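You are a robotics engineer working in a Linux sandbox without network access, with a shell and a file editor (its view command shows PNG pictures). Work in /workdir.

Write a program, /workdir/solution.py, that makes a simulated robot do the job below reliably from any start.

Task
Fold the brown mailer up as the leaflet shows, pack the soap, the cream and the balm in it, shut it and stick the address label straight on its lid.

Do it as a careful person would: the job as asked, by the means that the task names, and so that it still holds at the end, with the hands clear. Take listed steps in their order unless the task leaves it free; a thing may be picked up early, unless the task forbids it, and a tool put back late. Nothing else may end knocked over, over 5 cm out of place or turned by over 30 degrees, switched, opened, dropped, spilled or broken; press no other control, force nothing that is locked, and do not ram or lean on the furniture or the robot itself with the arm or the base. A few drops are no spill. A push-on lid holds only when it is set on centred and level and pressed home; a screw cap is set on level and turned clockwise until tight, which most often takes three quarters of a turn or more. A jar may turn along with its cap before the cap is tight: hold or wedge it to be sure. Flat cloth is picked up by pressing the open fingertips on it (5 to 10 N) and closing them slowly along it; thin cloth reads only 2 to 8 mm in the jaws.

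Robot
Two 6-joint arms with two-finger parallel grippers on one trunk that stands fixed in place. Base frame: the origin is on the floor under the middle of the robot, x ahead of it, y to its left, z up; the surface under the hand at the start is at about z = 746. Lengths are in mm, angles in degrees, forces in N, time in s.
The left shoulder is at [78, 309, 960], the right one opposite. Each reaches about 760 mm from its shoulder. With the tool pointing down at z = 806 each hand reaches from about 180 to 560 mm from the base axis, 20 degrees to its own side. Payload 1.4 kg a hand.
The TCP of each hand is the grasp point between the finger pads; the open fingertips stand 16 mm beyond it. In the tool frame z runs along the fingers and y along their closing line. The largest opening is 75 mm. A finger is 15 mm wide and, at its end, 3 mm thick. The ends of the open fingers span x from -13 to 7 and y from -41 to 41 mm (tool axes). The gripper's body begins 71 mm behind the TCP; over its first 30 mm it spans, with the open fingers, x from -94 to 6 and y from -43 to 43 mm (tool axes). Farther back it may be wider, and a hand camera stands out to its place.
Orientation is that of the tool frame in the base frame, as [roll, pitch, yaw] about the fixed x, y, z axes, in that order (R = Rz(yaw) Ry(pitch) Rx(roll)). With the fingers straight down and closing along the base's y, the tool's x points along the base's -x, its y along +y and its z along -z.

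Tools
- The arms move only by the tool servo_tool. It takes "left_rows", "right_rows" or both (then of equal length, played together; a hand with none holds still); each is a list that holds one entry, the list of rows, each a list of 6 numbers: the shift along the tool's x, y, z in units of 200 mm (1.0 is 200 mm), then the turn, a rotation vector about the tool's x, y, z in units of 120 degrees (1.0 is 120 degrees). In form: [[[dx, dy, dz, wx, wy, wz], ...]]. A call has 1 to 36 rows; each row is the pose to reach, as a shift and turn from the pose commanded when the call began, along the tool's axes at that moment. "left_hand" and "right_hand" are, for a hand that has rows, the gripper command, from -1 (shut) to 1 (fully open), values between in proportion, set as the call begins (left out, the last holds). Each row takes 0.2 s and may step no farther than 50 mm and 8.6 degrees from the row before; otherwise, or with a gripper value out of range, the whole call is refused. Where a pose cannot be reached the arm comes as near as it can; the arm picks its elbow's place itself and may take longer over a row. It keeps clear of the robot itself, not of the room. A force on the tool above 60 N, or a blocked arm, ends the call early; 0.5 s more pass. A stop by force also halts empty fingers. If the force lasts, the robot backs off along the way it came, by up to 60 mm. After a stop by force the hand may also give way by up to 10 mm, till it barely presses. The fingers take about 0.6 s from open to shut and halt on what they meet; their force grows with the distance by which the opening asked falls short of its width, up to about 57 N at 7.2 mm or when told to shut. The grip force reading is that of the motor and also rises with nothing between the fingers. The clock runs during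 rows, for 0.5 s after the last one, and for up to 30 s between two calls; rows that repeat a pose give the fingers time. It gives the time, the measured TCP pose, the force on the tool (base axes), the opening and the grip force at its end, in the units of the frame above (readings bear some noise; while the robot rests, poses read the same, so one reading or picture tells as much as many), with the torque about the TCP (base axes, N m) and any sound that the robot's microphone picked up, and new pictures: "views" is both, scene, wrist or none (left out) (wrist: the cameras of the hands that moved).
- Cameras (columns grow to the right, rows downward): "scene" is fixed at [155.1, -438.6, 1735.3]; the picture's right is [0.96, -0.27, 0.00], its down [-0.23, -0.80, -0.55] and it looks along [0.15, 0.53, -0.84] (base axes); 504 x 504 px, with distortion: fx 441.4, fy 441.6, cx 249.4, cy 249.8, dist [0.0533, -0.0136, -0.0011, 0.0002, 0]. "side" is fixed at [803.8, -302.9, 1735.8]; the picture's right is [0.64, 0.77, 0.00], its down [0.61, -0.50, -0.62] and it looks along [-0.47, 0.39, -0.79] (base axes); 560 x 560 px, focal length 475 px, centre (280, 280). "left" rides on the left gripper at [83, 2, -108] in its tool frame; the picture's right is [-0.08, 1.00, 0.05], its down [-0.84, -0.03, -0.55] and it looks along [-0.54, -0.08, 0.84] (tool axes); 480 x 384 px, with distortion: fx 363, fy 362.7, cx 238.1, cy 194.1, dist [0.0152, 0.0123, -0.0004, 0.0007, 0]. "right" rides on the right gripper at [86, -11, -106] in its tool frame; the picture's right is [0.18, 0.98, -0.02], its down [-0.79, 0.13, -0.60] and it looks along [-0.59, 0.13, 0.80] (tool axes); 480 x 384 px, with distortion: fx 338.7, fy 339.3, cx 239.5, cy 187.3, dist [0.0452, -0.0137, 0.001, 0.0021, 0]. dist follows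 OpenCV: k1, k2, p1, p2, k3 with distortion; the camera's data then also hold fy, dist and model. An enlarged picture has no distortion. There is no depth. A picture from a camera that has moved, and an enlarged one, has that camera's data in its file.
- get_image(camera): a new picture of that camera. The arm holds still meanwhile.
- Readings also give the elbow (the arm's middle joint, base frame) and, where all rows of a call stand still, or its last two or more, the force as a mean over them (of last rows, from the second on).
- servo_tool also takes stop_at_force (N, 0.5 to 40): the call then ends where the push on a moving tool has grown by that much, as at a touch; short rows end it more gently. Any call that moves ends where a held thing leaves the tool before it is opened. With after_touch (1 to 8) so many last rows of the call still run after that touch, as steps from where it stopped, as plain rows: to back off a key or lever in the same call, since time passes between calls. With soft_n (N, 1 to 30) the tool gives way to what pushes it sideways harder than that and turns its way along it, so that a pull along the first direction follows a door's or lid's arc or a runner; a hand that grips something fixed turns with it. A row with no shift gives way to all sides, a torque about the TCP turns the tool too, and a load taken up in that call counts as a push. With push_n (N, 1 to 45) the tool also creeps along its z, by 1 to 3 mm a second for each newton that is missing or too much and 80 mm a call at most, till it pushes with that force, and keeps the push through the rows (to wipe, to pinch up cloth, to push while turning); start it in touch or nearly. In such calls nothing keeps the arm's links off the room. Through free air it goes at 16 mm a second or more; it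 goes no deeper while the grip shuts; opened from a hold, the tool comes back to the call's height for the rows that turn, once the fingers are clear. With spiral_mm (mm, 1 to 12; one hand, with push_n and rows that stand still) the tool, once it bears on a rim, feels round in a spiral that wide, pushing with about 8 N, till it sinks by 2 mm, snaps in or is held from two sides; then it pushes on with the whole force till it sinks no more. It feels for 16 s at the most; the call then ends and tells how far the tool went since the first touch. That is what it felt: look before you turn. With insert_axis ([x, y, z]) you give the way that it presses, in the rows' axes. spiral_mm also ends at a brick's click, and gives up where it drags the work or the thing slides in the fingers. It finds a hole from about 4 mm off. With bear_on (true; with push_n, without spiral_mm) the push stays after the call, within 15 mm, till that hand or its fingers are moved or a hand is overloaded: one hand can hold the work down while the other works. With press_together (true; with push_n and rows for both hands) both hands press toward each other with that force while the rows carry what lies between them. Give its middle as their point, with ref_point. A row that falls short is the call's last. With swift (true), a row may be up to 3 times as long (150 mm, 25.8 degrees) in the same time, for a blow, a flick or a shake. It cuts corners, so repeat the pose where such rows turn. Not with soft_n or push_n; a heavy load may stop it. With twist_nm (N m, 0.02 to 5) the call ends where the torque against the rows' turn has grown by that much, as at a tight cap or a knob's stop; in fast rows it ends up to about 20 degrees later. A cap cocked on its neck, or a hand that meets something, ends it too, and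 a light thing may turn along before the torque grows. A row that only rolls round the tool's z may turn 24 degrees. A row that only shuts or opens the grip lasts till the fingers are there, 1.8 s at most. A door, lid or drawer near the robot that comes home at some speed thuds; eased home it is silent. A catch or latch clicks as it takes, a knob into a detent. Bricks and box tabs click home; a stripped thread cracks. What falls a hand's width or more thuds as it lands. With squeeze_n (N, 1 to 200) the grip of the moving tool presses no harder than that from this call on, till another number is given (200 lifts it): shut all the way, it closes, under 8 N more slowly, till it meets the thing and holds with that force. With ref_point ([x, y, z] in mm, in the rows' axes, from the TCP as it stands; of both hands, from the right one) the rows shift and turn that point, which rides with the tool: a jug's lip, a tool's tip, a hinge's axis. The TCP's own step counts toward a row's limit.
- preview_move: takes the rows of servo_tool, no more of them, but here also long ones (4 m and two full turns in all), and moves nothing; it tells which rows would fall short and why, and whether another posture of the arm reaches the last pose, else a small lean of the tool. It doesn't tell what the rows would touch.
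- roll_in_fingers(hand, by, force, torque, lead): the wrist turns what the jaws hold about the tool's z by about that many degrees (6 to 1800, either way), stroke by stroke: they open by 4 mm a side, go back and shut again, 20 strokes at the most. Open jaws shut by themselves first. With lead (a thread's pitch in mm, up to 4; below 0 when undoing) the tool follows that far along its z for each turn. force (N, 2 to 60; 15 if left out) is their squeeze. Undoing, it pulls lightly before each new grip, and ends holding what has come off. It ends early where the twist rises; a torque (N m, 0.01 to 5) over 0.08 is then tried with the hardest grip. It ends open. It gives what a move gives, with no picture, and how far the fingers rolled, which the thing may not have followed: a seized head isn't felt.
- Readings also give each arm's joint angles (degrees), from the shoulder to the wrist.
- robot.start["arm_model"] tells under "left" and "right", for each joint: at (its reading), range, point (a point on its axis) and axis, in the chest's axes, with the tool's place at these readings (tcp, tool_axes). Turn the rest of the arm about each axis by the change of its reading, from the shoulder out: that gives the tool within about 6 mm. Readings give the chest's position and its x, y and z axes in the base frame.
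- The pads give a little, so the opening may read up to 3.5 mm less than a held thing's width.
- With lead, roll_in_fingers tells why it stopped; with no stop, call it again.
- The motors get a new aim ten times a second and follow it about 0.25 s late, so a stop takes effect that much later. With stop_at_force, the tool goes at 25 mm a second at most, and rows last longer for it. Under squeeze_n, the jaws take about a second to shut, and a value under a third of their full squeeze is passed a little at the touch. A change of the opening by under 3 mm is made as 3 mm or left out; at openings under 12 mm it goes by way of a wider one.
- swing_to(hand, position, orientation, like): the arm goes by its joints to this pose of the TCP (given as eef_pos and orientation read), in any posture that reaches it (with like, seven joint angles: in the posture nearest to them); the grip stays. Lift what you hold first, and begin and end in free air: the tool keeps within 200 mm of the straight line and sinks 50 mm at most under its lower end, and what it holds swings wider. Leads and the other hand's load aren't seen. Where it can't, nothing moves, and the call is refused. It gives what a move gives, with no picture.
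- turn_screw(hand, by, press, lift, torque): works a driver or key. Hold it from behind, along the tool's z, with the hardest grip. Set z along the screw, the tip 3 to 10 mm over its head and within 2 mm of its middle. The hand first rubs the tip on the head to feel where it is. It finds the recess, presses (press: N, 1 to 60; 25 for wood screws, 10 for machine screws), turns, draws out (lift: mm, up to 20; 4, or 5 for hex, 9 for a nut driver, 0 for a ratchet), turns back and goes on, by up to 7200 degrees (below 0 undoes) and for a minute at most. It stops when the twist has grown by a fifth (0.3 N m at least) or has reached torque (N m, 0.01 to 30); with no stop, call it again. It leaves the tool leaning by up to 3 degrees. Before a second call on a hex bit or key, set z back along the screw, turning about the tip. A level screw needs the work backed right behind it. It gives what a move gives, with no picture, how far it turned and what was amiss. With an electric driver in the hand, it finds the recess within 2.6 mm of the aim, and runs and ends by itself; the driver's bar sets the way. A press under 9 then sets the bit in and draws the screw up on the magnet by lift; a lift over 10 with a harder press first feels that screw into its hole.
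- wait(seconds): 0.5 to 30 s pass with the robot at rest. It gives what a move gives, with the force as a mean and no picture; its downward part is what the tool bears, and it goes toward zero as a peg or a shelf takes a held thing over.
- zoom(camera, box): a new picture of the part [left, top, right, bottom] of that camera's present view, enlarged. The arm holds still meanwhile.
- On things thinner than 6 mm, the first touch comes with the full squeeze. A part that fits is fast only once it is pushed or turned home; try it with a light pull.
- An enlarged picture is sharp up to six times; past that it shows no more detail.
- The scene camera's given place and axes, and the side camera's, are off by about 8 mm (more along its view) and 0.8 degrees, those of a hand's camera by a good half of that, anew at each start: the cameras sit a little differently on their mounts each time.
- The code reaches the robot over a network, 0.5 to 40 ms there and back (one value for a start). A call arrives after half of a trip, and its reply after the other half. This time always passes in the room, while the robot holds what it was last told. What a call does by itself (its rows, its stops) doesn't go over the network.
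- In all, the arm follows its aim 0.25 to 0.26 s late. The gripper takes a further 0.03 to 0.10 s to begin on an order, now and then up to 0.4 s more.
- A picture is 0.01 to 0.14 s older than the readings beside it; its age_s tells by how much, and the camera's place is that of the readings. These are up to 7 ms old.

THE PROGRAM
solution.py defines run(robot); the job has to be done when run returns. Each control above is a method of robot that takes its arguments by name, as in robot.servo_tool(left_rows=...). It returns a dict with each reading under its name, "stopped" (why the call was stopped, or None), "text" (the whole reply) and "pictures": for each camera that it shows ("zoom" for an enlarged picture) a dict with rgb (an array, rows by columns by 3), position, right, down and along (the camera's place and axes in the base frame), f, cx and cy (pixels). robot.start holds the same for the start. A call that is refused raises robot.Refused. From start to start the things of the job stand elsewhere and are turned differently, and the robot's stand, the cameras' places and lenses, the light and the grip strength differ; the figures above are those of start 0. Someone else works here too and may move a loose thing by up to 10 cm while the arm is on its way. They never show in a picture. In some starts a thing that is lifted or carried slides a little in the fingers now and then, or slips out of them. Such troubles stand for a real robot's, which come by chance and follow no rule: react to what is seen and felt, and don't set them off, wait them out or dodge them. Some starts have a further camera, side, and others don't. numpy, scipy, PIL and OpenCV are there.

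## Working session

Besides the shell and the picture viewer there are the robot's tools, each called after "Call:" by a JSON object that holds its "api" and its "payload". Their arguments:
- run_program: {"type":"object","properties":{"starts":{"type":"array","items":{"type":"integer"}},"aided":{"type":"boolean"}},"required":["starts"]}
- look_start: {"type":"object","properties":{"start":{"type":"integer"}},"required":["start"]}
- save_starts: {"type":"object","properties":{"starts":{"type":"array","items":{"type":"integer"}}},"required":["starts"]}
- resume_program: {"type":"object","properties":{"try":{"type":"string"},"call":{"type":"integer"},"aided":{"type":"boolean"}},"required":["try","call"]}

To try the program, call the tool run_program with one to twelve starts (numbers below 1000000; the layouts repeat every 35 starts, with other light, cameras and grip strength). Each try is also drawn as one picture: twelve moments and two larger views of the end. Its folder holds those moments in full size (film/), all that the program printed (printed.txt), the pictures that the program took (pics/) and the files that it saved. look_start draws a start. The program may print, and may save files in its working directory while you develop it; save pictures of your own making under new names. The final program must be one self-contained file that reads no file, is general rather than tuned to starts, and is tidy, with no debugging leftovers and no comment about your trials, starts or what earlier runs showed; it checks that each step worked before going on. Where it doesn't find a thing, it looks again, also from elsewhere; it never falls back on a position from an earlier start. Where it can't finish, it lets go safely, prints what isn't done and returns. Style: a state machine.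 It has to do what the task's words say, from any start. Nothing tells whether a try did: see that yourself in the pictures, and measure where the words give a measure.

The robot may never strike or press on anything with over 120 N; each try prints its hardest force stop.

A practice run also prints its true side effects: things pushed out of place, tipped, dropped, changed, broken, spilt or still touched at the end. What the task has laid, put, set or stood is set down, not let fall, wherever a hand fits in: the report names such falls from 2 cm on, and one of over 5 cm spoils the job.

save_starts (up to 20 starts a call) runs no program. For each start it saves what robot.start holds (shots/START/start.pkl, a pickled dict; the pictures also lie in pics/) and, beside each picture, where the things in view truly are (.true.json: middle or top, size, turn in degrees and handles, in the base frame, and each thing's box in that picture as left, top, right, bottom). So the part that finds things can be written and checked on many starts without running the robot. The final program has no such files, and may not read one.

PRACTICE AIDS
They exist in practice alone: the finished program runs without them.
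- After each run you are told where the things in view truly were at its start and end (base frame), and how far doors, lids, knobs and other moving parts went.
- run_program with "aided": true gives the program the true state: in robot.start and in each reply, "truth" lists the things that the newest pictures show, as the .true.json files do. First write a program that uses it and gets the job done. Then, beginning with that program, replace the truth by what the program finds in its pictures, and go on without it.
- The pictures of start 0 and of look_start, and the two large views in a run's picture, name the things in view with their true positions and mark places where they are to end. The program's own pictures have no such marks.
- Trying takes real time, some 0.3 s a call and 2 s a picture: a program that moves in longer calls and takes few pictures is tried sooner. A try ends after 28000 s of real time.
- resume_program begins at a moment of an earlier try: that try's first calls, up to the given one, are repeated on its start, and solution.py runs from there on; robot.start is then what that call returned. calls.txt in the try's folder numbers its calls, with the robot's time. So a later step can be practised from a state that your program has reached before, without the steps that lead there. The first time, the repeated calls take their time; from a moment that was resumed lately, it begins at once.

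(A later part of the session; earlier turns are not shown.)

```bash
cd /workdir
cat runs/101_start255/printed.txt | head -30; sed -n 200,345p runs/101_start255/calls.txt | cut -c1-170
```

```text
roll left: the tabs of the left wall did not click home
roll left: the tabs of the left wall did not click home
roll left: the tabs of the left wall did not click home
roll left: the tabs of the left wall did not click home
roll left: the tabs of the left wall did not click home
roll left: the tabs of the left wall did not click home
Not done: the step 'roll left' and all that follows it
200 344.7 s zoom
201 347.6 s servo_tool
202 351.9 s servo_tool
203 357.8 s servo_tool
204 366.4 s wait
205 369.3 s servo_tool
206 371.9 s servo_tool
207 371.9 s get_image
208 372.1 s zoom
209 372.6 s zoom
210 375.1 s servo_tool
211 376.1 s servo_tool
212 378.0 s servo_tool
213 384.6 s servo_tool
214 385.9 s servo_tool
215 387.0 s servo_tool
216 389.4 s servo_tool
217 389.4 s get_image
218 389.5 s zoom
219 390.0 s zoom
220 392.5 s servo_tool
221 393.6 s servo_tool
222 396.0 s servo_tool
223 397.1 s servo_tool
224 401.9 s servo_tool
225 407.4 s wait
226 410.3 s servo_tool
227 411.5 s servo_tool
228 413.0 s servo_tool
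229 413.0 s get_image
230 413.1 s zoom
231 413.5 s zoom
232 418.6 s servo_tool
233 420.4 s servo_tool
234 421.4 s wait
235 422.7 s servo_tool
236 426.3 s servo_tool
237 427.9 s servo_tool
238 430.2 s servo_tool
239 430.3 s get_image
240 430.5 s zoom
241 430.6 s zoom
242 434.4 s servo_tool
243 438.8 s servo_tool
244 439.9 s servo_tool
245 441.5 s servo_tool
246 442.6 s servo_tool
247 444.2 s servo_tool
248 445.3 s servo_tool
249 447.6 s servo_tool
250 449.0 s servo_tool
251 450.5 s servo_tool
252 451.6 s servo_tool
253 454.0 s servo_tool
254 455.3 s servo_tool
255 456.8 s servo_tool
256 458.0 s servo_tool
257 460.3 s servo_tool
258 461.6 s servo_tool
259 463.1 s servo_tool
260 464.3 s servo_tool
261 466.6 s servo_tool
262 467.9 s servo_tool
263 469.5 s servo_tool
264 470.6 s servo_tool
265 472.9 s servo_tool
266 474.3 s servo_tool
267 475.8 s servo_tool
268 476.9 s servo_tool
269 479.3 s servo_tool
270 480.6 s servo_tool
271 482.1 s servo_tool
272 483.2 s servo_tool
273 485.7 s servo_tool
274 487.0 s servo_tool
275 488.6 s servo_tool
276 489.7 s servo_tool
277 492.0 s servo_tool
278 493.3 s servo_tool
279 494.9 s servo_tool
280 496.0 s servo_tool
281 498.5 s servo_tool
282 499.9 s servo_tool
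283 500.6 s servo_tool
284 501.7 s servo_tool
285 502.9 s servo_tool
286 504.0 s servo_tool
287 506.5 s servo_tool
288 507.7 s servo_tool
289 508.4 s servo_tool
290 509.5 s servo_tool
291 510.5 s servo_tool
292 511.6 s servo_tool
293 516.0 s servo_tool
294 517.5 s servo_tool
295 520.1 s servo_tool
296 520.1 s get_image
297 520.4 s zoom
298 520.9 s zoom
299 529.2 s servo_tool
300 534.6 s servo_tool
301 536.0 s servo_tool
302 537.1 s servo_tool
303 539.7 s servo_tool
304 539.7 s get_image
305 540.0 s zoom
306 540.2 s zoom
307 546.6 s servo_tool
308 547.6 s servo_tool
309 548.7 s servo_tool
310 549.8 s servo_tool
311 551.0 s servo_tool
312 552.5 s servo_tool
313 553.6 s servo_tool
314 556.0 s servo_tool
315 557.3 s servo_tool
316 558.8 s servo_tool
317 559.9 s servo_tool
318 562.3 s servo_tool
319 563.6 s servo_tool
320 565.1 s servo_tool
321 566.3 s servo_tool
322 568.6 s servo_tool
323 569.9 s servo_tool
324 571.5 s servo_tool
325 572.6 s servo_tool
326 574.9 s servo_tool
327 576.3 s servo_tool
328 577.8 s servo_tool
329 578.9 s servo_tool
330 581.3 s servo_tool
331 582.6 s servo_tool
332 584.1 s servo_tool
333 585.2 s servo_tool
334 587.6 s servo_tool
335 588.9 s servo_tool
336 590.4 s servo_tool
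337 591.6 s servo_tool
338 594.1 s servo_tool
339 595.4 s servo_tool
340 597.0 s servo_tool
341 598.1 s servo_tool
342 600.5 s servo_tool
343 601.9 s servo_tool
344 603.4 s servo_tool
345 604.5 s servo_tool
```

```bash
cd /workdir && cat src/f_moves.py && cat src/c_rig.py
```

```text
from e_survey import *  # DEV


# ---------------------------------------------------------------- planned moves

class Stop:
    """A place for the fingertips, on a face with this normal, while the mailer has these angles."""

    def __init__(self, point, normal, angles, skip=(), lean=180):
        self.point, self.normal, self.angles, self.skip, self.lean = point, normal, angles, skip, lean

    def poses(self, turns, spot=TIP):
        reach = np.abs(self.normal @ turns) @ vec(6.1, 1.9, 0)
        return poses_at(self.point + reach[:, None] * self.normal, turns, spot)


def fork(rim, way, opening, tilt, lean=0.0, out=0.0, up=0.0, depth=0.0):
    """Tool pose astride an edge, which lies so deep on the outer finger's pad. At tilt 90 the fingers
    run along the panel; way tells on which side the camera is."""
    r = rot(EX, -tilt) @ rot(EY, lean) @ leaning(0, 0, 180 if way > 0 else 0)
    return rim @ frame(r, vec(0, out, up) - r @ vec(0, way * opening / 2, TIP[2] - depth))


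class Mover(Bench):
    """Moves whose hand orientation is chosen by the room there is."""

    def strain(self, hand, poses, angles, opening=0.0, skip=(), mate=True, push=np.zeros(3)):
        """Per pose: 0 with ample room, 1 where the arm just touches something or a joint is at its end."""
        arm, poses = self.arms[hand], np.asarray(poses)
        q = arm.posture(poses)[0]
        cost = np.maximum((18 - arm.chain.margin(q)) / 14, (34 - q[:, 2]) / 22)
        cost = np.maximum(cost, (16 - plate_gap(arm, q, opening, push)) / 13)
        near = np.flatnonzero(cost < 1)
        cost[cost >= 1] += 3
        if not len(near):
            return cost
        centres, radii, _ = body_spheres(arm, poses[near], opening)
        want = np.full(len(radii), 20.0)
        spheres = hand_spheres(opening)
        want[:len(spheres)] = np.clip(0.2 * np.hypot(spheres[:, 0], spheres[:, 2] - TIP[2]), 0, 20)
        free = centres[..., 2].copy()
        low = free - radii < 250
        lying = [n for n, t in folded(angles).items() if t[2, 2] > 0.999 and t[2, 3] < 1]
        free[low] = np.minimum(free[low], card_distance(centres[low], self.place, angles, lying + list(skip)))
        for place, half in self.boxes():
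            free = np.minimum(free, box_distance(centres, place, half) - 4)
        lack = ((want - free + radii) / (want + 2.5)).max(-1)
        if mate:
            theirs = self.arms[other(hand)]
            there, their_radii, _ = body_spheres(theirs, theirs.goal, theirs.opening)
            big, bigger = radii > 3, their_radii > 3
            apart = sphere_gap(centres[:, big], radii[big], there[bigger], their_radii[bigger])
            lack = np.maximum(lack, (40 - apart) / 26)
        cost[near] = np.maximum(cost[near], lack)
        return np.maximum(cost, 0)

    def across(self, hand, poses, opening=0.0):
        """Per pose, how far the arm reaches over the mailer's middle, into the other arm's half."""
        centres, radii, _ = body_spheres(self.arms[hand], poses, opening)
        return (radii - SIGN[hand] * apply(inv(self.place), centres)[..., 1]).max(1)

    def plan(self, hand, stops, liking=None, opening=0.0, spot=TIP, turns=None, mate=True):
        """One tool pose per stop, with much room and little turning from one to the next."""
        turns = self.place[:3, :3] @ (LEANINGS if turns is None else turns)
        extra = np.zeros(len(turns)) if liking is None else liking(turns)
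        trail, total = [], None
        strains = []  # TRACE
        for stop in stops:
            poses = stop.poses(turns, spot)
            strain = self.strain(hand, poses, stop.angles, opening, stop.skip, mate)
            good = np.flatnonzero((strain < 1.4) & (-turns[:, 2, 2] >= math.cos(math.radians(stop.lean))))
            if not len(good):
                note("no room at", len(trail), strain.min(), self.strain(hand, poses, stop.angles, opening, stop.skip, False).min())  # TRACE
                raise Failure(f"the {hand} hand has no room for its move")
            q = self.arms[hand].posture(poses[good])[0]
            cost, before = 2 * strain[good] ** 2 / (1.5 - strain[good]) + extra[good], None
            if trail:
                turn = turn_between(turns[good], trail[-1][0][:, :3, :3])
                step = turn / 150 + (turn / 50) ** 2 + 1e3 * (turn > 36)
                step += total + 1e3 * (np.abs(q[:, None, 5] - trail[-1][1][:, 5]) > 70)
                before = step.argmin(1)
                cost = cost + step.min(1)
            total = cost
            trail.append((poses[good], q, before))
            strains.append(strain[good])  # TRACE
        if total.min() > 1e3:
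            raise Failure(f"the {hand} hand has no room for its move")
        i, path = total.argmin(), []
        worst = []  # TRACE
        for poses, _, before in trail[::-1]:
            path.append(poses[i])
            worst.append(strains.pop()[i])  # TRACE
            i = None if before is None else before[i]
        note("plan", hand, [lean_of(inv(self.place) @ p) for p in path[::-1]], np.array(worst[::-1]))  # TRACE
        return path[::-1]

    def choose(self, hand, options, stages, mate=True, skip=()):
        """The option whose poses have most room. Each stage is (pose of an option, angles, opening)."""
        strains = np.array([self.strain(hand, [pose(*o) for _, o in options], angles, opening, skip, mate)
                            for pose, angles, opening in stages])
        worst = strains.max(0)
        best = np.argmin(worst ** 2 + 0.2 * strains.mean(0) + 5 * (worst >= 1) + [cost for cost, _ in options])
        note("choose", hand, options[best][1], strains[:, best])  # TRACE
        if worst[best] >= 0.8: k = stages[strains[:, best].argmax()]; "MOCK" in globals() and draw(self, {hand: k[0](*options[best][1])}, k[1], {hand: k[2]}); note(why(self, hand, k[0](*options[best][1]), k[1], k[2], skip))  # TRACE
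        if worst[best] >= 1.3:
            raise Failure(f"the {hand} hand has no room for its move")
        return options[best][1]

    def lookout(self, hand, points, way, distance):
        """A pose from which the hand's camera sees the points clear of the fingers, from about this way and distance."""
        arm = self.arms[hand]
        eye = arm.eye()
        sight = eye[:3, :3] @ unit(vec(0, -0.2, 1))
        off = np.degrees(np.arccos(np.clip(-(LEANINGS @ sight) @ unit(way), -1, 1)))
        turns, off = LEANINGS[off < 50], off[off < 50]
        scales, middle = (1, 0.8, 1.3), (points.min(0) + points.max(0)) / 2
        poses = np.vstack([poses_at(middle, turns, eye[:3, 3] + k * distance * sight) for k in scales])
        q = arm.posture(poses)[0]
        cost = np.concatenate([(off / 20) ** 2 + 3 * abs(k - 1) for k in scales])
        cost += np.linalg.norm((q - arm.q) * LEVER, axis=1) / 500 + 1e3 * ((arm.chain.margin(q) < 6) | (q[:, 2] < 20))
        eyes, tip = poses @ eye, apply(inv(eye), TIP)
        x, y, z = np.moveaxis((points - eyes[:, None, :3, 3]) @ eyes[:, :3, :3], -1, 0)
        behind_fingers = np.abs(x / z - tip[0] / tip[2]) < 0.05 + 0.75 * (y / z - tip[1] / tip[2])
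        cost += 6 * ((np.abs(x) > 0.62 * z) | (np.abs(y) > 0.49 * z) | behind_fingers).mean(1)
        for part in np.array_split(np.argsort(cost)[:600], 10):
            good = part[(self.room(hand, poses[part], arm.opening).min(-1) > 25) & (cost[part] < 1e3)]
            if len(good):
                return poses[good[0]]
        raise Failure(f"the {hand} hand has no room to look")

    def panel(self, name, angles=None):
        return self.place @ folded(self.angles if angles is None else angles)[name]

    def face(self, panel, point, angles=None):
        """Where a point of a panel lies, and the normal of the panel's inner face."""
        t = self.panel(panel, angles)
        return apply(t, point), t[:3, 2]

    def rim(self, panel, point, heading, angles=None):
        """A frame on a panel's edge: x along the edge, y outward, z off the inner face."""
        return self.panel(panel, angles) @ placed(*point, heading - 90)

    def shape(self, changes):
        return {**self.angles, **changes}

    def hold(self, hand, u, spots, force, shapes=(), opening=0.0, height=THICK):
        """Press the mailer on the table at one of these spots across it, clear of the shapes that it is to take.

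        Open fingers keep it from turning.
        """
        arm, outboard = self.arms[hand], abs(spots[0]) > WIDTH
        if outboard:
            self.angles.update({f"{hand} {part}": 0.0 for part in ("outer", "top", "inner")})
        turns = self.place[:3, :3] @ (STANCES if opening else LEANINGS[LEANINGS[:, 2, 2] < -0.7])
        poses = np.vstack([Stop(apply(self.place, (u, v, height)), EZ, self.angles).poses(turns) for v in spots])
        strain = np.max([self.strain(hand, poses, self.shape(a), opening, (), False, -force * EZ)
                         for a in shapes or [{}]], 0)
        across = self.across(hand, poses, opening)
        cost = 3 * strain ** 2 + across / 60 + 2 * (1 + poses[:, 2, 2])
        lead = np.abs(arm.lead(arm.posture(poses)[0], -force * EZ)).max(1)
        # The fingertips skid away under a wrist that gives too much.
        cost += (np.maximum(lead - (21 if opening else 12), 0) / 4) ** 2
        pose = poses[cost.argmin()]
        note("hold", hand, u, spots[cost.argmin() // len(turns)], force, lean_of(inv(self.place) @ pose), strain[cost.argmin()], "lead", lead[cost.argmin()], "across", across[cost.argmin()])  # TRACE
        if strain[cost.argmin()] >= 0.9: note(why(self, hand, pose, self.shape((shapes or [{}])[-1]), opening)); "MOCK" in globals() and draw(self, {hand: pose}, self.shape((shapes or [{}])[-1]), {hand: opening})  # TRACE
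        if strain[cost.argmin()] >= 1.3:
            raise Failure(f"the {hand} hand has no room to hold the mailer")
        raised = math.tan(math.radians(self.angles["bottom" if u > -DEPTH else "front"])) * abs(u + DEPTH)
        self.release(hand)
        self.go(hand, shifted(pose, (20 + raised) * EZ), opening, [shifted(pose, 0.7 * raised * EZ)], 40)
        self.holds[hand] = "flap" if outboard else "face"
        self.shove(hand, [pose], [-force / 2 * EZ], 20)
        self.rig.press(hand, -force * EZ, 6)

    def slide(self, nook, outward, places, opposite=(-1, -1, 1)):
        """Close two fingertips in on the mailer, at this point and its opposite, and slide it through these places."""
        stages = [self.place]
        for place in places:
            a, n = stages[-1], steps_between(stages[-1], place, 7, 2.0)
            stages += [blend(a, place, (i + 1) / n) for i in range(n)]
        stages = [blend(*stages[:2], k) for k in (0, 0.15, 0.5)] + stages[1:] + stages[-1:] * 2
        paths, pushes, clear, down = {}, {}, {}, 1.7 * (nook[2] == 0)
        for hand, s in SIGN.items():
            turns = np.array([leaning(h, t, 180 - s * k) for t in (0, 8, 16, 24, 32)
                              for h in range(0, 360 if t else 1, 30) for k in (0, 30, 60, 90)])
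            middle, flip = stages[len(stages) // 2][:3, :3], np.maximum(opposite, s)

            def at(place, out=0.0):
                point = apply(place, (nook + out * (outward + 30 * EZ)) * flip)
                return Stop(point, EZ, self.angles).poses(place[:3, :3] @ middle.T @ turns)

            checks = [at(p) for p in stages[::4]] + [at(stages[0], 1), at(stages[-1], 1)]
            strain = np.max([self.strain(hand, poses, self.angles, 0, PANELS if i else (), bool(paths) and not i)
                             for i, poses in enumerate(checks)], 0)
            over = np.maximum(self.across(hand, checks[0]) + 25, 0)
            best = np.argmin(3 * strain ** 2 + 8 * turns[:, 2, 2] + turns[:, 0, 0] / 2 + over / 20)
            note("slide", hand, lean_of(turns[best]), strain[best], over[best])  # TRACE
            if strain[best] >= 1.3:
                raise Failure(f"the {hand} hand has no room to slide the mailer")
            path = paths[hand] = [at(p)[best] for p in stages]
            drags = [unit(b[:3, 3] - a[:3, 3] + 3 * EZ) * vec(1, 1, 0) for a, b in zip(path, path[1:])]
            pushes[hand] = np.array([down * (drag - EZ) - (0.5 if down else 2.5) * p[:3, :3] @ unit(flip * outward)
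                                     for drag, p in zip(drags, stages)])
            clear[hand] = [shifted(path[i], stages[i][:3, :3] @ (flip * outward)) for i in (0, -1)]
            self.go(hand, shifted(clear[hand][0], 20 * EZ), 0, clear[hand][:1], 40)
        self.rig.play({h: clear[h][:1] + through(clear[h][0], paths[h][:1], 25) for h in HANDS}, None,
                      {h: np.linspace(-down * EZ, pushes[h][0] + down / 4 * EZ, 5) for h in HANDS})
        count, extra = len(stages) - 1, {hand: np.zeros(3) for hand in HANDS}
        for rows in np.array_split(np.arange(count - 1), math.ceil(count / 4)) + [[count - 1]]:
            self.rig.play({h: [paths[h][i + 1] for i in rows] for h in HANDS}, None, {h: pushes[h][rows] + extra[h] for h in HANDS})
            extra = {h: np.clip(extra[h] + 0.5 * self.arms[h].lag() * vec(1, 1, 0), -3, 3) for h in HANDS}
            for h in paths: st(self, "slide %s" % extra[h], h)  # TRACE
        self.place = stages[-1]
        self.rig.play({h: [shifted(blend(paths[h][-1], clear[h][1], k), 30 * k * k * EZ) for k in (0, 0.3, 0.6, 1)] for h in HANDS})

    def lift_off(self, hand, height=25):
        self.rig.press(hand, np.zeros(3), 2)
        self.rig.line(hand, [shifted(self.arms[hand].goal, height * EZ)], 60)

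    def release(self, hand):
        """End this hand's hold on the mailer, if it has one."""
        hold = self.holds.pop(hand, None)
        if hold in ("face", "flap"):
            self.lift_off(hand, 14)
        elif hold == "corner":
            self.rig.press(hand, np.zeros(3), 2)
            self.rig.grip(hand, 75)
            self.rig.line(hand, [backed(self.arms[hand].goal, 65)], 60)
        elif hold:
            self.rig.press(hand, np.zeros(3), 1)
            self.rig.grip(hand, 30, 2)
            self.rig.line(hand, [shifted(self.arms[hand].goal, (HEIGHT + 16 - self.arms[hand].tip[2]) * EZ)])

    def shove(self, hand, poses, pushes, speed=60, grip=None):
        """Go through the poses while the fingertips exert the push that belongs to each."""
        arm = self.arms[hand]
        if DEV.get("step") and len(poses) > 2: return [(self.shove(hand, [p], [f], speed, grip), st(self, "step", hand, DEV["step"](arm))) for p, f in zip(poses, pushes)]  # TRACE
        path, forces = [arm.goal], [arm.push]
        for pose, push in zip(poses, pushes):
            leg = through(path[-1], [pose], speed)
            path += leg
            forces += list(np.linspace(forces[-1], push, len(leg) + 1)[1:])
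        self.rig.play({hand: path[1:]}, None if grip is None else {hand: grip}, {hand: forces[1:]})

    def guide(self, hand, poses, pushes, speed=40, extra=np.zeros(3)):
        """Shove through the poses one by one, and add to the pushes what it takes to keep up."""
< truncated lines 247-310 >
...slack = np.clip(self.slack + (q[0] - self.q[0]) / BACKLASH, -1, 1)
        self.q = q
        self.opening = reply[self.hand + "_grip_width"]
        self.force = np.array(reply.get(self.hand + "_mean force", reply[self.hand + "_contact_force"]), float)  # TRACE

    def true_pose(self, q, slack, errors=None):
        e = self.errors if errors is None else errors
        tool, points, axes = self.chain.links(q)
        load = (np.cross(apply(tool, vec(-44, 0, -115)) - points[3:5], -0.011 * EZ) * axes[3:5]).sum(1)
        dq = e[:6] + e[6:12] * (q - vec(20, 50, 70, 45, 90, 0)) / 100
        dq[0] -= BACKLASH * slack
        dq[3:5] += e[12:14] * load + e[14:16] * np.tanh(load / 0.1)
        return self.foot(e) @ self.chain.links(q + dq)[0]

    def foot(self, errors):
        """The robot's base frame in the work frame, as this arm finds it."""
        root = self.chain.points[0]
        return self.stand @ frame(rotvec(errors[19:22]), errors[16:19] + root) @ frame(p=-root)

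    @property
    def pose(self):
        return self.true_pose(self.q, self.slack)

    @property
    def tip(self):
        return apply(self.pose, TIP)

    @property
    def goal(self):
        return self.true_pose(self.wanted, self.way[0])

    def eye(self, errors=None):
        e = self.errors if errors is None else errors
        return self.mount @ frame(rotvec(e[25:28]), e[22:25])

    def posture(self, poses):
        """Nearly exact joint readings for many true tool poses, and the places of the arm's joints."""
        foot = self.foot(self.errors)
        q, joints = self.chain.posture(inv(foot) @ np.asarray(poses))
        return q - self.errors[:6], apply(foot, joints)

    def poses(self, postures):
        return self.foot(self.errors) @ self.chain.links(postures + self.errors[:6])[0]

    def lead(self, q, push):
        """How far the joints' commands have to lie ahead for the fingertips to exert this push."""
        tool, points, axes = self.chain.links(q)
        tip = tool[..., None, :3, :3] @ TIP + tool[..., None, :3, 3]
        return np.degrees(np.cross(axes, tip - points) @ push / 1000 / STIFFNESS)

    def lag(self, pose=None):
        """The further push that would bring the fingertips to where they are wanted."""
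        leads = np.stack([self.lead(self.q, axis) for axis in np.eye(3)], 1)
        wanted = self.wanted if pose is None else self.joints(pose, self.slack)
        return np.linalg.lstsq(leads / FRICTION[:, None], (wanted - self.q) / FRICTION, rcond=None)[0]

    def joints(self, pose, slack=0.0):
        exact = self.posture(pose)[0]
        if exact[2] < -50:
            return exact
        q = np.clip(exact, self.chain.low, self.chain.high)
        for _ in range(2):
            q = q + wrap(exact - self.posture(self.true_pose(q, slack))[0])
        return q

    def relaxed(self, pose, margin):
        """The pose, turned about the fingertips as far as it takes to keep the joints off their ends."""
        for _ in range(8):
            q = self.joints(pose)
            if self.chain.margin(q) >= margin:
                break
            inside = np.clip(q, self.chain.low + margin + 1, self.chain.high - margin - 1)
            tip, turn = apply(pose, TIP), self.true_pose(q + 0.6 * (inside - q), 0.0)[:3, :3]
            too_far = q[2] < -50
            pose = tip_pose(tip, rot(unit(np.cross(EZ, self.chain.points[0] - tip)), 4) @ pose[:3, :3] if too_far else turn)
        return pose

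    def rows(self, path, pushes):
        """Rows for true tool poses, led so that the soft joints overcome their friction and exert the pushes."""
        aims = [self.aim]
        for pose, push in zip(path, pushes):
            q = self.joints(pose, self.way[0])
            if -25 < self.chain.margin(q) < 1 or q[2] < -50:
                q = self.joints(self.relaxed(pose, 1), self.way[0])
            if self.chain.margin(q) < -3:
                raise Failure(f"the {self.hand} hand cannot reach its next pose")
            way = np.clip(self.way + (q - self.wanted) / 0.12, -1, 1)
            q[0] += BACKLASH * (way[0] - self.way[0])
            self.wanted, self.way = q, way
            self.push = np.array(push, float)
            lead = FRICTION * way + self.lead(q, self.push)
            aim = self.chain.links(np.clip(q + lead, self.chain.low + 1, self.chain.high - 1))[0]
            step = gap(aims[-1], aim)
            excess = max(np.linalg.norm(step[:3]) / 49.5, np.linalg.norm(step[3:]) / 8.5)
            aims.append(aim if excess <= 1 else blend(aims[-1], aim, 1 / excess))
        back, self.aim = inv(aims.pop(0)), aims[-1]
        return [[float(v) for v in np.r_[d[:3, 3] / 200, logrot(d[:3, :3]) / 120]] for d in (back @ a for a in aims)]

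    def restart(self):
        self.aim, self.wanted, self.way = self.chain.links(self.q)[0], self.q, np.zeros(6)
        self.push = np.zeros(3)

    def view(self, picture):
        """The hand camera's picture, with its true pose and with the fingers masked."""
        view = View(picture)
        view.pose = self.pose @ self.eye()
        for s in (1, -1):
            for rim in ([(7, 16), (-7, 16), (7, -12), (-34, -12)], [(7, -12), (-34, -12), (7, -66), (-96, -50)]):
                corners = [(x, s * (self.opening / 2 + k * np.interp(z - 13 * (z < -20), FINGER_Z, FINGER_HALF)), z)
                           for x, z in rim for k in (0, 1)] + [(7, s * (self.opening / 2 + 23.3), -53)] * (rim[0][1] < 0)
                hull = cv2.convexHull(np.round(view.project(np.array(corners), self.eye())).astype(np.int32))
                cv2.fillConvexPoly(view.free, hull, 0)
        body = [(x, y, z) for x in (7, -96) for y in (-62, 62) for z in (-60, -80)]
        cv2.fillConvexPoly(view.free, cv2.convexHull(view.project(np.array(body), self.eye()).astype(np.int32)), 0)
        view.free = cv2.erode(view.free, np.ones((7, 7) if self.outline else (31, 31)))
        return view

    def trace_fingers(self, views):
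        """Find the outline of the shut fingers in pictures with different backgrounds."""
        view = views[0]
        light = cv2.GaussianBlur(np.median([v.layers[..., 0] for v in views], axis=0), (0, 0), 0.8)
        z = np.r_[np.arange(12, -10, -2.0), np.arange(-16, -48, -3.0)]
        half = np.interp(z, FINGER_Z, FINGER_HALF)
        places = np.vstack([np.c_[0 * z + 6.3, s * half, z] for s in (1, -1)] + [[6.1, 0, 15.6]] * 6)
        outward = np.vstack([np.tile(s * EY, (len(z), 1)) for s in (1, -1)] + [unit(EX + EZ)] * 6)
        px = view.project(places, self.mount)
        across = unit(view.project(places + outward, self.mount) - px)
        shifts = np.stack(np.meshgrid(np.arange(-30, 31), np.arange(-30, 31)), -1).reshape(-1, 1, 2)
        contrast = sample(light, px + shifts + 2 * across) - sample(light, px + shifts - 2 * across)
        px = px + shifts[np.argmax(contrast.sum(1))]
        offsets = np.arange(-9, 9.1, 0.5)
        rise = np.gradient(np.exp(sample(light, px[:, None] + offsets[:, None] * across[:, None])), axis=1)
        offset, _ = peaks(offsets, rise / rise.max(), 8)
        self.outline = (view, places, across, px + offset[:, None] * across)

    def calibrate(self):
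        """Fit the arm's errors to the camera poses that were measured against the blank."""
        def residual(e):
            parts = [root @ gap(seen, inv(place) @ self.true_pose(q, slack, e) @ self.eye(e))
                     for q, slack, place, seen, root in self.sights]
            if self.outline:
                view, places, across, found = self.outline
                parts.append(((view.project(places, self.eye(e)) - found) * across).sum(1) / 3)
            return np.concatenate(parts + [(e - ERROR_MEAN) / ERROR_SIGMA])

        count = 6 * len(self.sights)
        for _ in range(2):
            r = residual(self.errors)
            jac = np.stack([(residual(self.errors + d) - r) / 0.01 for d in 0.01 * np.eye(len(ERROR_MEAN))], 1)
            w = np.ones(len(r))
            for _ in range(8):
                step = -np.linalg.solve(jac.T @ (jac * w[:, None]), jac.T @ (w * r))
                misfit = ((r + jac @ step)[:count].reshape(-1, 6) ** 2).mean(1)
                w[:count] = np.repeat(1 / (1 + misfit / 3), 6)
            self.errors = self.errors + step
        return misfit


def steps_between(a, b, shift, turn):
    d = gap(a, b)
    return max(1, math.ceil(np.linalg.norm(d[:3]) / shift), math.ceil(np.linalg.norm(d[3:]) / turn))


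def through(start, poses, speed):
    """Row poses along straight lines through the given poses, at about speed mm/s."""
    path = []
    for a, b in zip([start] + list(poses), poses):
        n = steps_between(a, b, min(0.2 * speed, 42), 7.0)
        at_tip = frame(p=TIP)
        path += [blend(a @ at_tip, b @ at_tip, (i + 1) / n) @ inv(at_tip) for i in range(n)]
    return path


class Rig:
    """Both arms and the cameras, moved and read in the work frame."""

    def __init__(self, robot):
        self.robot = robot
        start = robot.start
        self.table = start["chest position"][2] - 210
        self.arms = {h: Arm(start, h, self.table) for h in HANDS}
        self.fixed = {c: View(p) for c, p in start["pictures"].items() if c not in HANDS}
        for view in self.fixed.values():
            view.pose = shifted(view.pose, -self.table * EZ)
        self.heard = ""

    def call(self, tool, **args):
        reply = getattr(self.robot, tool)(**args)
        if "left_eef_pos" in reply:
            for arm in self.arms.values():
                arm.read(reply)
        self.heard += " ".join(str(v) for k, v in reply.items() if "sound" in k or "heard" in k)
        trace(self, tool, args, reply)  # TRACE
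        return reply

    def play(self, paths, grips=None, pushes=None, **options):
        """Run row poses for one or both hands, with a push of the fingertips for each row."""
        count = max(len(p) for p in paths.values())
        paths = {h: p + p[-1:] * (count - len(p)) for h, p in paths.items()}
        pushes = {h: list((pushes or {}).get(h, [np.zeros(3)])) for h in paths}
        pushes = {h: p + p[-1:] * (count - len(p)) for h, p in pushes.items()}
        first, shortfalls = 0, 0
        for _ in range(count // 36 + 6):
            part = slice(first, min(first + 36, count))
            args = {h + "_rows": [self.arms[h].rows(p[part], pushes[h][part])] for h, p in paths.items()}
            for h, width in (grips or {}).items():
                args[h + "_hand"] = float(np.clip(width / 37.5 - 1, -1, 1))
            reply = self.call("servo_tool", **args, **options)
            stopped = reply["stopped"] or ""
            short = "".join(str(text) for key, text in reply.items() if "out of reach" in key)
            for h in paths if stopped else ():
                self.arms[h].restart()
            for h in (h for h in HANDS if stopped and h not in paths):
                # A stop commands both hands to where they are, so the idle one has to take up its push again.
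                goal, push = self.arms[h].goal, self.arms[h].push
                self.arms[h].restart()
                if push.any():
                    self.call("servo_tool", **{h + "_rows": [self.arms[h].rows([goal] * 3, [push] * 3)]})
            # Card that springs away from the fingers counts as lost; whoever carries checks the grip.
            blocked = stopped and "left the tool" not in stopped
            for h in paths if blocked or short else ():
                self.settle(h, reply)
            shortfalls += bool(short)
            if blocked or shortfalls > 1:
                break
            if stopped or short:
                row = re.search(r"row (\d+)", stopped or short)
                first = min(first + int(row[1]), part.stop) - 1 if row else part.stop - 1
                continue
            for h in paths:
                if abs(self.arms[h].way[0]) == 1:
                    self.arms[h].slack = self.arms[h].way[0]
            first = part.stop
            if first == count:
                return
        raise Failure(f"a move of the {' and '.join(paths)} hand ended early")

    def settle(self, hand, reply):
        """After a call that ended early, command the hand to where it is."""
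        self.arms[hand].restart()
        try:
            self.call("swing_to", hand=hand, position=list(reply[hand + "_eef_pos"]),
                      orientation=list(reply[hand + "_orientation"]))
        except self.robot.Refused:
            pass

    def line(self, hand, poses, speed=100, grip=None, push=(0, 0, 0), **options):
        path = through(self.arms[hand].goal, poses, speed)
        self.play({hand: path}, None if grip is None else {hand: grip}, {hand: [vec(*push)]}, **options)

    def press(self, hand, push, rows=3):
        arm = self.arms[hand]
        self.play({hand: [arm.goal] * rows}, None, {hand: np.linspace(arm.push, push, rows + 1)[1:]})

    def grip(self, hand, width, rows=3, **options):
        """Set the fingers. If that ends the call, the hand has given way, and they go on from there."""
        try:
            self.play({hand: [self.arms[hand].goal] * rows}, {hand: width}, **options)
        except Failure:
            self.play({hand: [self.arms[hand].goal] * rows}, {hand: width}, **options)

    def sweep(self, hand, a, b):
        """Row poses from a to b: the fingertips go straight while the wrist turns the way its joints allow."""
        arm = self.arms[hand]
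        qa, qb = arm.joints(a), arm.joints(b)
        pa, pb = apply(a, TIP), apply(b, TIP)
        n = steps_between(a, b, 40, 7.0)
        for _ in range(30):
            path = [tip_pose(pa + s * (pb - pa), arm.true_pose(qa + s * (qb - qa), 0.0)[:3, :3])
                    for s in np.arange(1, n + 1) / n]
            if arm.chain.margin(arm.posture(path)[0]).min() < 1:
                path = [arm.true_pose(qa + s * (qb - qa), 0.0) for s in np.arange(1, n + 1) / n]
            if all(steps_between(p, q, 44, 7.6) == 1 for p, q in zip([a] + path, path)):
                break
            n += 1 + n // 10
        return path

    def picture(self, camera):
        picture = self.call("get_image", camera=camera)["pictures"][camera]
        if camera in HANDS:
            return self.arms[camera].view(picture)
        view = View(picture)
        view.pose = self.fixed[camera].pose
        return view

    def close_up(self, camera, points):
        """An enlarged picture from a fixed camera that takes in these points."""
        whole = self.fixed[camera]
        px = whole.project(points, whole.pose)
        size = np.array(whole.rgb.shape[1::-1])
        half = np.clip(0.5 * np.ptp(px, axis=0).max() + 6, size.min() / 12, size.min() / 2)
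        middle = np.clip(0.5 * (px.min(0) + px.max(0)), half, size - half)
        box = [int(round(v)) for v in np.r_[middle - half, middle + half]]
        view = View(self.call("zoom", camera=camera, box=box)["pictures"]["zoom"])
        view.pose = whole.pose
        return view
```

```bash
cd /workdir && cat src/j_pack.py src/z_dev.py && cat tools/build.py && cat exp/sq7.py && cat tools/mm
```

```text
from i_sides import *  # DEV


# ---------------------------------------------------------------- the goods

# Each lies across the box: how far back, and how the hand is rolled to clear the walls and the lid.
BERTHS = {"cream": (14, -8), "balm": (-18, -1), "soap": (-4, -6)}
GRIP_HEIGHT = 6
# What a hand carries: the poses that would put it back, and how it is held.
Burden = namedtuple("Burden", "way_back grip")


class Packer(SideFolder):

    def pick(self, name):
        """Take a carton across its width, slowly and lightly."""
        hand, arm, carton = "left", self.arms["left"], self.goods[name]
        # The slim cartons show their length better than their width.
        width = 2 * (carton.half[1] if name == "soap" else 0.311 * carton.half[0])
        opening = min(width + 17.3, 75)

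        def at(flip, lean, roll):
            axes = rot(EX, roll) @ rot(EY, lean) @ leaning(0, 0, 0)
            return carton.place @ placed(0, 0, flip) @ tip_pose((0, 0, GRIP_HEIGHT - carton.half[2]), axes)

        options = [(abs(b - 20) / 60 + abs(r) / 15, (f, b, r))
                   for f in (0, 180) for b in range(5, 51, 5) for r in range(-24, 25, 6)]
        del self.obstacles[name]
        try:
            flip, lean, roll = self.choose(hand, options, [(at, self.angles, opening)])
        finally:
            self.obstacles[name] = carton
        pose = at(flip, lean, roll)
        above = self.within_reach(hand, shifted(backed(pose, 25), 15 * EZ))
        self.go(hand, above, opening, [above])
        if not self.still_lies(name):
            raise Failure(f"the {name} has been moved")
        self.rig.line(hand, [pose], 40)
        if arm.pose[2, 3] < pose[2, 3] + 7:
            self.rig.grip(hand, 0, 9, squeeze_n=7) if name == "soap" else self.ease_shut(hand)
        st(self, "gripped " + name, hand); note(lab(name))  # TRACE
        if not width / 2 - 2 < arm.opening < width + 10:
            self.rig.line(hand, [pose, pose, above], 60, opening)
            raise Failure(f"the {name} is not in the fingers")
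        del self.obstacles[name]
        reach = carton.half[0] - carton.half[1]
        arm.load = [(*p, np.hypot(*carton.half[1:]) + 3)
                    for p in apply(inv(pose) @ carton.place, np.linspace(-reach * EX, reach * EX, 4))]
        self.burdens[hand] = Burden([above, pose], lean)
        self.rig.line(hand, [above], 60)
        self.check_carton(name)

    def ease_shut(self, hand):
        """Jaws that have met resistance go on more softly, so the tips drag on the board as they begin to shut."""
        pose = self.arms[hand].goal
        low = shifted(pose, -4 * EZ)
        self.shove(hand, [low] * 4, [-k * EZ for k in (2, 10, 18, 18)])
        self.rig.play({hand: [low] * 6}, {hand: 0}, {hand: [-18 * EZ]}, squeeze_n=4)
        st(self, "stalled", hand)  # TRACE
        self.shove(hand, [low] * 2 + [pose] * 6, [-k * EZ for k in [8] + [0] * 7])

    def check_carton(self, name):
        if self.arms["left"].opening < 10:
            self.unload("left", 0)
            raise Failure(f"the {name} has slipped out of the fingers")

    def unload(self, hand, opening):
        del self.burdens[hand]
        self.arms[hand].load = []
        self.rig.grip(hand, opening, 3, squeeze_n=200)

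    def put_back(self, hand):
        above, pose = self.burdens[hand].way_back
        self.go(hand, above, None, [pose], 40)
        self.unload(hand, self.arms[hand].opening + 14)
        self.rig.line(hand, [above], 60)

    def stow(self, name):
        """Set the carton down in the box. The soap lies on the other two."""
        hand, arm = "left", self.arms["left"]
        floor = THICK + (name == "soap") * CARTON_HEIGHT
        u, roll = BERTHS[name]
        axes = rot(EX, roll) @ rot(EY, self.burdens[hand].grip) @ leaning(0, 0, 0)
        pose = self.place @ placed(u, 0, 90) @ tip_pose((0, 0, floor + GRIP_HEIGHT), axes)
        above = shifted(pose, (HEIGHT + 30 - floor) * (EZ + math.tan(math.radians(roll)) * self.place[:3, 0]))
        self.go(hand, above, None, [above] * 6)
        st(self, "above", hand); note(lab(name))  # TRACE
        self.check_carton(name)
        self.shove(hand, [shifted(pose, 10 * EZ), pose, pose, pose], [-k * EZ for k in (0, 0, 1.5, 1.5)], 50)
        st(self, "down", hand); note(lab(name))  # TRACE
        if arm.pose[2, 3] > pose[2, 3] + 16:
            self.rig.line(hand, [above], 80)
            raise Failure(f"the {name} does not go down into the box")
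        self.unload(hand, arm.opening + 7)
        self.rig.line(hand, [above], 80)
        st(self, "out", hand); note(lab(name))  # TRACE

# ---------------------------------------------------------------- development only
import pickle, base64, zlib, time, traceback
np.set_printoptions(precision=1, suppress=True, linewidth=250)
DEV = dict(calls=0, log=[], notes=[], truth=None, clock=0)
def note(*a):
    if not ''.join(map(str, a)).strip(): return
    DEV['notes'].append('[%d %.0fs] ' % (DEV['calls'], DEV['clock']) + ' '.join('%.2f' % x if isinstance(x, float) else str(x) for x in a))
def trace(rig, tool, args, reply):
    DEV['calls'] += 1
    DEV['clock'] = reply.get('clock', DEV['clock'])
    if 'truth' in reply: DEV['truth'] = reply['truth']
    odd = {k: v for k, v in reply.items() if v and not any(w in k for w in ('text', 'clock', 'stops so', 'stopped in', '_eef', '_orient', 'force', '_torque', '_grip', 'joint', 'elbow', 'chest', 'truth', 'pictures'))}
    if odd and tool not in ('zoom',): note('!!', odd)
    job = DEV.get('job')
    if reply.get('pictures') and 'MOCK' not in globals():
        reply = dict(reply); reply['pictures'] = {c: dict(p) for c, p in reply['pictures'].items()}
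        with open('rgb.bin', 'ab') as f:
            for p in reply['pictures'].values():
                a = np.asarray(p['rgb'], np.uint8); p['rgb'] = (f.tell(), a.shape); f.write(a.tobytes())
    DEV['log'].append(dict(n=DEV['calls'], tool=tool, reply=reply, pose={h: a.pose for h, a in rig.arms.items()}, goal={h: a.goal for h, a in rig.arms.items()},
        aim={h: a.aim for h, a in rig.arms.items()}, eye={h: a.eye() for h, a in rig.arms.items()}, q={h: (a.q, a.slack, a.opening) for h, a in rig.arms.items()}, fixed={c: v.pose for c, v in rig.fixed.items()},
        place=getattr(job, 'place', None), angles=dict(getattr(job, 'angles', {})), wall=time.time()))
def tr(*names):
    out = []
    for t in DEV['truth'] or []:
        n = t['name'].replace('brown mailer ', '').replace(' wall', '').replace('left ', 'L').replace('right ', 'R')
        if 'now' in t and 'mailer' in t['name'] and (abs(t['now'] - DEV.setdefault('last', {}).get(n, 0)) > 1.5 or n in names):
            out.append('%s=%.0f' % (n, t['now'])); DEV['last'][n] = t['now']
        if n == 'brown mailer':
            b = 'box%s yaw%.0f tilt%s' % ([int(v) for v in t['centre']], t['yaw'] + 90, t['tilt'])
            if b != DEV.get('lastbox'): out.append(b)
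            DEV['lastbox'] = b
    return 'TRUE ' + ' '.join(sorted(out))
def lean_of(p):
    z = -p[:3, 2]; heading = math.degrees(math.atan2(z[1], z[0])); tilt = math.degrees(math.acos(np.clip(z[2], -1, 1)))
    x = rot(rot(EZ, heading) @ EY, -tilt) @ p[:3, 0]
    return '%.0f/%.0f/%.0f' % (heading, tilt, math.degrees(math.atan2(x[1], x[0])))
def true_angles():
    return {t['name'][13:].replace(' wall', '').replace('lid wing', 'wing').replace('tuck flap', 'tuck').replace('lid tuck', 'tuck'): t['now'] for t in DEV['truth'] or [] if 'now' in t and 'mailer' in t['name']}
def true_place(job):
    t = thing('brown mailer')
    if t: return job.W @ placed(*t['centre'][:2], t['yaw'] + 90, job.z0)
def anchor(job):
    t = thing('brown mailer')
    if t: job.z0 = t['centre'][2] - 1.5; job.W = job.place @ inv(placed(*t['centre'][:2], t['yaw'] + 90, job.z0))
def check(job, name, block):
    t = thing(name)
    if t and hasattr(job, 'W'):
        P = job.W @ placed(*t['centre'][:2], t['yaw'] + 90 * ('label' in name or 'board' in name), t['centre'][2])
        note('found', name, block.place[:2, 3], 'err', np.r_[(block.place - P)[:3, 3], wrap(heading_of(block.place) - heading_of(P), 180)], (np.sort(2 * block.half[:2]) - np.sort(t['size'][:2])) * ('label' not in name))
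    else: note('found', name, block.place[:3, 3], heading_of(block.place), 2 * block.half)
def st(job, tag, h, spot=TIP):
    a = job.arms[h]; m = inv(job.place)
    note(tag, h[0], 'at', apply(m @ a.pose, spot), 'err', apply(m @ a.pose, spot) - apply(m @ a.goal, spot), 'F', a.force, 'w', a.opening, tr())
def _freeze(o):
    if isinstance(o, View):
        return ('@View', {k: (v.shape if k == 'rgb' else v) for k, v in o.__dict__.items() if k not in ('layers', 'free')})
    if isinstance(o, Block): return ('@@', *o)
    if isinstance(o, Burden): return ('@#', *o)
    if isinstance(o, dict): return {k: _freeze(v) for k, v in o.items()}
    if isinstance(o, (list, tuple)): return type(o)(_freeze(v) for v in o)
    if globals().get(type(o).__name__) is type(o) and hasattr(o, '__dict__'):
        return ('@' + type(o).__name__, {k: _freeze(v) for k, v in o.__dict__.items() if k != 'robot'})
    return o
def _thaw(o):
    if isinstance(o, tuple) and len(o) == 3 and isinstance(o[0], str) and o[0] == '@#': return Burden(*o[1:])
    if isinstance(o, tuple) and len(o) == 3 and isinstance(o[0], str) and o[0] == '@@': return Block(*o[1:])
    if isinstance(o, tuple) and len(o) == 2 and isinstance(o[0], str) and o[0][0] == '@':
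        c = globals()[o[0][1:]]; x = c.__new__(c); x.__dict__.update({k: _thaw(v) for k, v in o[1].items()})
        if c is View: x.rgb = np.zeros(x.rgb, np.uint8)
        return x
    if isinstance(o, dict): return {k: _thaw(v) for k, v in o.items()}
    if isinstance(o, (list, tuple)): return type(o)(_thaw(v) for v in o)
    return o
def checkpoint(job, name):
    pickle.dump((DEV['calls'], _freeze(job.__dict__)), open('ck_%d.pkl' % DEV['calls'], 'wb'))
    note('== CHECKPOINT', name, tr()); open('notes.txt', 'w').write('\n'.join(DEV['notes']) + '\n')
def revive(cls, robot):
    if not CHECKPOINT:
        job = cls(robot)
    else:
        DEV['calls'], d = min((pickle.loads(zlib.decompress(base64.b64decode(c))) for c in CHECKPOINT.split()),
            key=lambda c: sum(np.abs(a[1]['q'] - np.array(robot.start[h + '_joint angles'])[JOINTS]).sum() for h, a in c[1]['rig'][1]['arms'].items()))
        job = cls.__new__(cls); job.__dict__.update(_thaw(d)); job.rig.robot = robot; job.arms = job.rig.arms; job.visits = Counter(job.visits)
    DEV['job'] = job
    for a in job.arms.values(): a.__dict__.setdefault('push', np.zeros(3)); a.__dict__.setdefault('load', [])
    for k, v in dict(seen_place=job.place, seen_angles=dict(job.angles), shaken=False, burdens={}, flaws=[], goods={n: b for n, b in job.obstacles.items() if n in CARTONS}, walls=[s for s in HANDS if job.angles.get(s + ' inner', 0) > 70]).items(): job.__dict__.setdefault(k, v)
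    return job
def snap(job, size=190, cams=('scene', 'side'), at=(30, 0, 40)):
    for c in cams:
        if c in job.rig.fixed: job.rig.close_up(c, apply(job.place, np.array(at) + size * np.r_[np.eye(3)[:2], -np.eye(3)[:2]]))
def run(robot):  # replaces the plain run
    t = time.time()
    import signal
    def bark(*a): raise RuntimeError('watchdog')
    signal.signal(signal.SIGVTALRM, bark); signal.setitimer(signal.ITIMER_VIRTUAL, 200 if "MOCK" in globals() else 1500, 5)
    signal.signal(signal.SIGALRM, bark); signal.setitimer(signal.ITIMER_REAL, 6000, 5)
    try:
        main(robot)
    except Exception:
        note(" | ".join(l.strip() for l in traceback.format_exc().split("\n") if l.strip(" ~^") and "File" not in l)[-420:])
    import resource; note('wall %.0f cpu %.0f mem %d' % (time.time() - t, time.process_time(), resource.getrusage(0).ru_maxrss / 1e3))
    open('notes.txt', 'w').write('\n'.join(DEV['notes']) + '\n')
    pickle.dump(DEV['log'], open('log.pkl', 'wb'))
def begin_look(job):
    DEV['first'] = DEV['calls'] + 1; DEV['guess'] = job.place; DEV['t0'] = time.process_time()
def short(n): return n.replace('left ', 'L').replace('right ', 'R').replace(' ear', 'E')
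def end_look(job, hand, panels, est):
    seen = {}; t = None; p = None
    for e in DEV['log'][-60:]:
        if e['n'] >= DEV['first'] and e['reply'].get('pictures'):
            DEV['truth'] = e['reply'].get('truth'); seen.update(true_angles()); t = thing('brown mailer') or t
    if t is not None and hasattr(job, 'W'):
        p = job.W @ placed(*t['centre'][:2], t['yaw'] + 90, job.z0)
        if t['tilt'] >= 3 and job.angles['back'] < 20: seen['bottom'] = t['tilt']; seen['front'] = seen.get('front', t['tilt']) - t['tilt']; p = p @ frame(p=(DEPTH * (1 - math.cos(math.radians(t['tilt']))), 0, 0))
    DEV['log'][-1]['look2'] = dict(prior=dict(job.angles), former=dict(job.seen_angles), seen=seen, place=p, guess=job.place, first=DEV['first'], hand=hand, panels=panels, doubts=job.doubts(), state=job.state, got=est and (est.place, est.angles))
    if est is None: return
    A = est.angles; err = gap(p, est.place)[[0, 1, 5]] if p is not None else np.zeros(3)
    note('look', gap(DEV['guess'], est.place)[[0, 1, 5]], '%d%%/%d' % (100 * est.share(), len(est.sightings)), '' if est.sound else 'UNSOUND',
         ' '.join('%s %.0f(%.0f)' % (short(n), A[n], min(est.margins[n], 99)) for n in PANELS if abs(A[n] - job.seen_angles[n]) > 5 or abs(A[n] - job.angles[n]) > 5),
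         ' '.join('WRONG %s %.0f/%.0f' % (short(n), A[n], a) for n, a in seen.items() if abs(A[n] - a) > 5 + 7 * ('top' in n or 'inner' in n)), 'OFF %s' % err if np.abs(err).max() > 2.2 else '', '%.0fs' % (time.process_time() - DEV['t0']))
def draw(job, poses=None, angles=None, openings=None, name='/workdir/view/d.png', k=1.0):
    out = []; m = inv(job.place); angles = job.angles if angles is None else angles
    for ax in (np.array([[0, -1, 0], [-1, 0, 0]]), np.array([[0, -1, 0], [0, 0, -1]]), np.array([[-1, 0, 0], [0, 0, -1]])):
        im = np.full((420, 460, 3), 255, np.uint8); c = vec(230, 210 if ax[1, 0] else 390)
        P = lambda p: np.round(k * np.asarray(p) @ ax.T + c).astype(np.int32)
        for h, col in zip(HANDS, ((0, 0, 220), (220, 90, 0))):
            a = job.arms[h]; ce, ra, _ = body_spheres(a, (poses or {}).get(h, a.goal), (openings or {}).get(h, a.opening))
            for p, r in zip(P(apply(m, ce)), ra): cv2.circle(im, tuple(map(int, p)), max(1, int(k * r)), col, 1)
        for n, t in folded(angles).items(): cv2.polylines(im, [P(apply(t, np.c_[PANELS[n].outline, np.full(len(PANELS[n].outline), MID)]))], True, (0, 90, 0), 2)
        for pl, half in job.boxes():
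            cv2.polylines(im, [cv2.convexHull(P(apply(m @ pl, np.array([(x, y, z) for x in (1, -1) for y in (1, -1) for z in (1, -1)]) * half)))], True, (120, 120, 120), 1)
        out.append(im)
    cv2.imwrite(name, np.hstack(out))
def why(job, hand, pose, angles, opening=0.0, skip=()):
    arm = job.arms[hand]; q = arm.posture(pose)[0]; c, r, m = body_spheres(arm, pose, opening)
    t = job.arms[other(hand)]; tc, tr_, _ = body_spheres(t, t.goal, t.opening); big = r > 3
    card = {n: (card_distance(c[big], job.place, angles, [k for k in PANELS if k != n]) - r[big]).min() for n in PANELS if n not in skip}
    n = min(card, key=card.get)
    box = [int((box_distance(c, *b) - r).min()) for b in job.boxes()]
    return 'q%s margin %.0f plate %.0f table %.0f mate %.0f %s %.0f boxes %s' % (q.round().astype(int), m, plate_gap(arm, q, opening), (c[big, 2] - r[big]).min(), sphere_gap(c, r, tc, tr_), n, card[n], box)
def thing(name):
    for t in DEV['truth'] or []:
        if t['name'] == name: return t
def lab(name='address label'): return ' '.join(str(v) for k, v in (thing(name) or {}).items() if k not in ('name', 'box', 'size'))
def shots(job, p, size=90):
    for c in job.rig.fixed: job.rig.close_up(c, p + size * np.r_[np.eye(3), -np.eye(3)])
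def enter(job):
    if DEV.get('state') != job.state or job.shaken: checkpoint(job, ' '.join(job.state))
    DEV['state'] = job.state
    return job.state[:len(DEV.get('until', 'x'))] == DEV.get('until')
def failed(job, trouble):
    note('FAILURE', trouble, [f.name for f in traceback.extract_tb(trouble.__traceback__)[1:]]); DEV['fails'] = DEV.get('fails', 0) + 1
    if job.place is not None: shots(job, apply(job.place, (30, 0, 40)), 200)
    return DEV['fails'] > DEV.get('patience', 0)
"""build.py exp/NAME.py [checkpoint.pkl] -> solution.py (development build)"""
import sys,glob,base64,zlib
parts=[open(f).read() for f in sorted(glob.glob('/workdir/src/[a-z]_*.py'))]
s='\n'.join(l for p in parts for l in p.split('\n') if not l.endswith('# DEV'))
ck=" ".join(base64.b64encode(zlib.compress(open(f,"rb").read())).decode() for f in sys.argv[2:])
s+='\nCHECKPOINT = %r\n'%ck+open(sys.argv[1]).read()
compile(s,'solution.py','exec')
open('/workdir/solution.py','w').write(s)
def main(robot):
    job=revive(Job,robot); hand='left'; arm=job.arms[hand]; s=robot.start; call=job.rig.call; last={}
    def spy(tool,**a):
        r=call(tool,**a); last.update(r); return r
    job.rig.call=spy
    def R():
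        s='%.1f/%.0f%s'%(arm.opening,last['left_grip_force'],job.rig.heard); job.rig.heard=''; return s
    for a in job.arms.values(): a.read(s); a.restart()
    low=shifted(arm.pose,1*EZ); home=shifted(low,4*EZ); arm.rows([low]*9,[-18*EZ]*9)
    job.rig.play({hand:[low,home,home,home]},{hand:40},squeeze_n=200); job.rig.settle(hand,last); w=20.9; out=[]
    for i in range(26):
        job.rig.play({hand:[home]},{hand:w+15+0.37*(i%7)},squeeze_n=200); a=arm.opening
        job.shove(hand,[low]*4,[-k*EZ for k in (2,8,12,12)])
        job.rig.play({hand:[low]*2},{hand:0},{hand:[-12*EZ]},squeeze_n=SQ); b=arm.opening; t=last['clock']
        job.shove(hand,[low]*2+[home]*8,[-k*EZ for k in [6]+[0]*9]); out.append('%.1f>%s(%.1f)'%(a-b,R(),last['clock']-t))
        if arm.opening<14: break
    print(*out)
SQ=1
#!/bin/sh
# mock several starts, show only trouble
cd /workdir; python3 tools/build.py exp/${X:-job}.py
echo "$@" | tr ' ' '\n' | OMP_NUM_THREADS=1 xargs -P2 -I{} sh -c 'timeout 250 python3 tools/mock.py {} > /tmp/mm_{}.txt 2>&1'
for n in "$@"; do awk -v n=$n '/CHECKPOINT/{s=$5" "$6" "$7} /folding place/{fp=$0; sub(/.*place/,"",fp)} /FAILURE|Error|no view| q\[/{l=$0; sub(/^[^\]]*\] /,"",l); print "   ",s,":",l} END{print n,fp,"->",s}' /tmp/mm_$n.txt | sed 's/TRUE//; s/  */ /g' | cut -c1-190; done
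```

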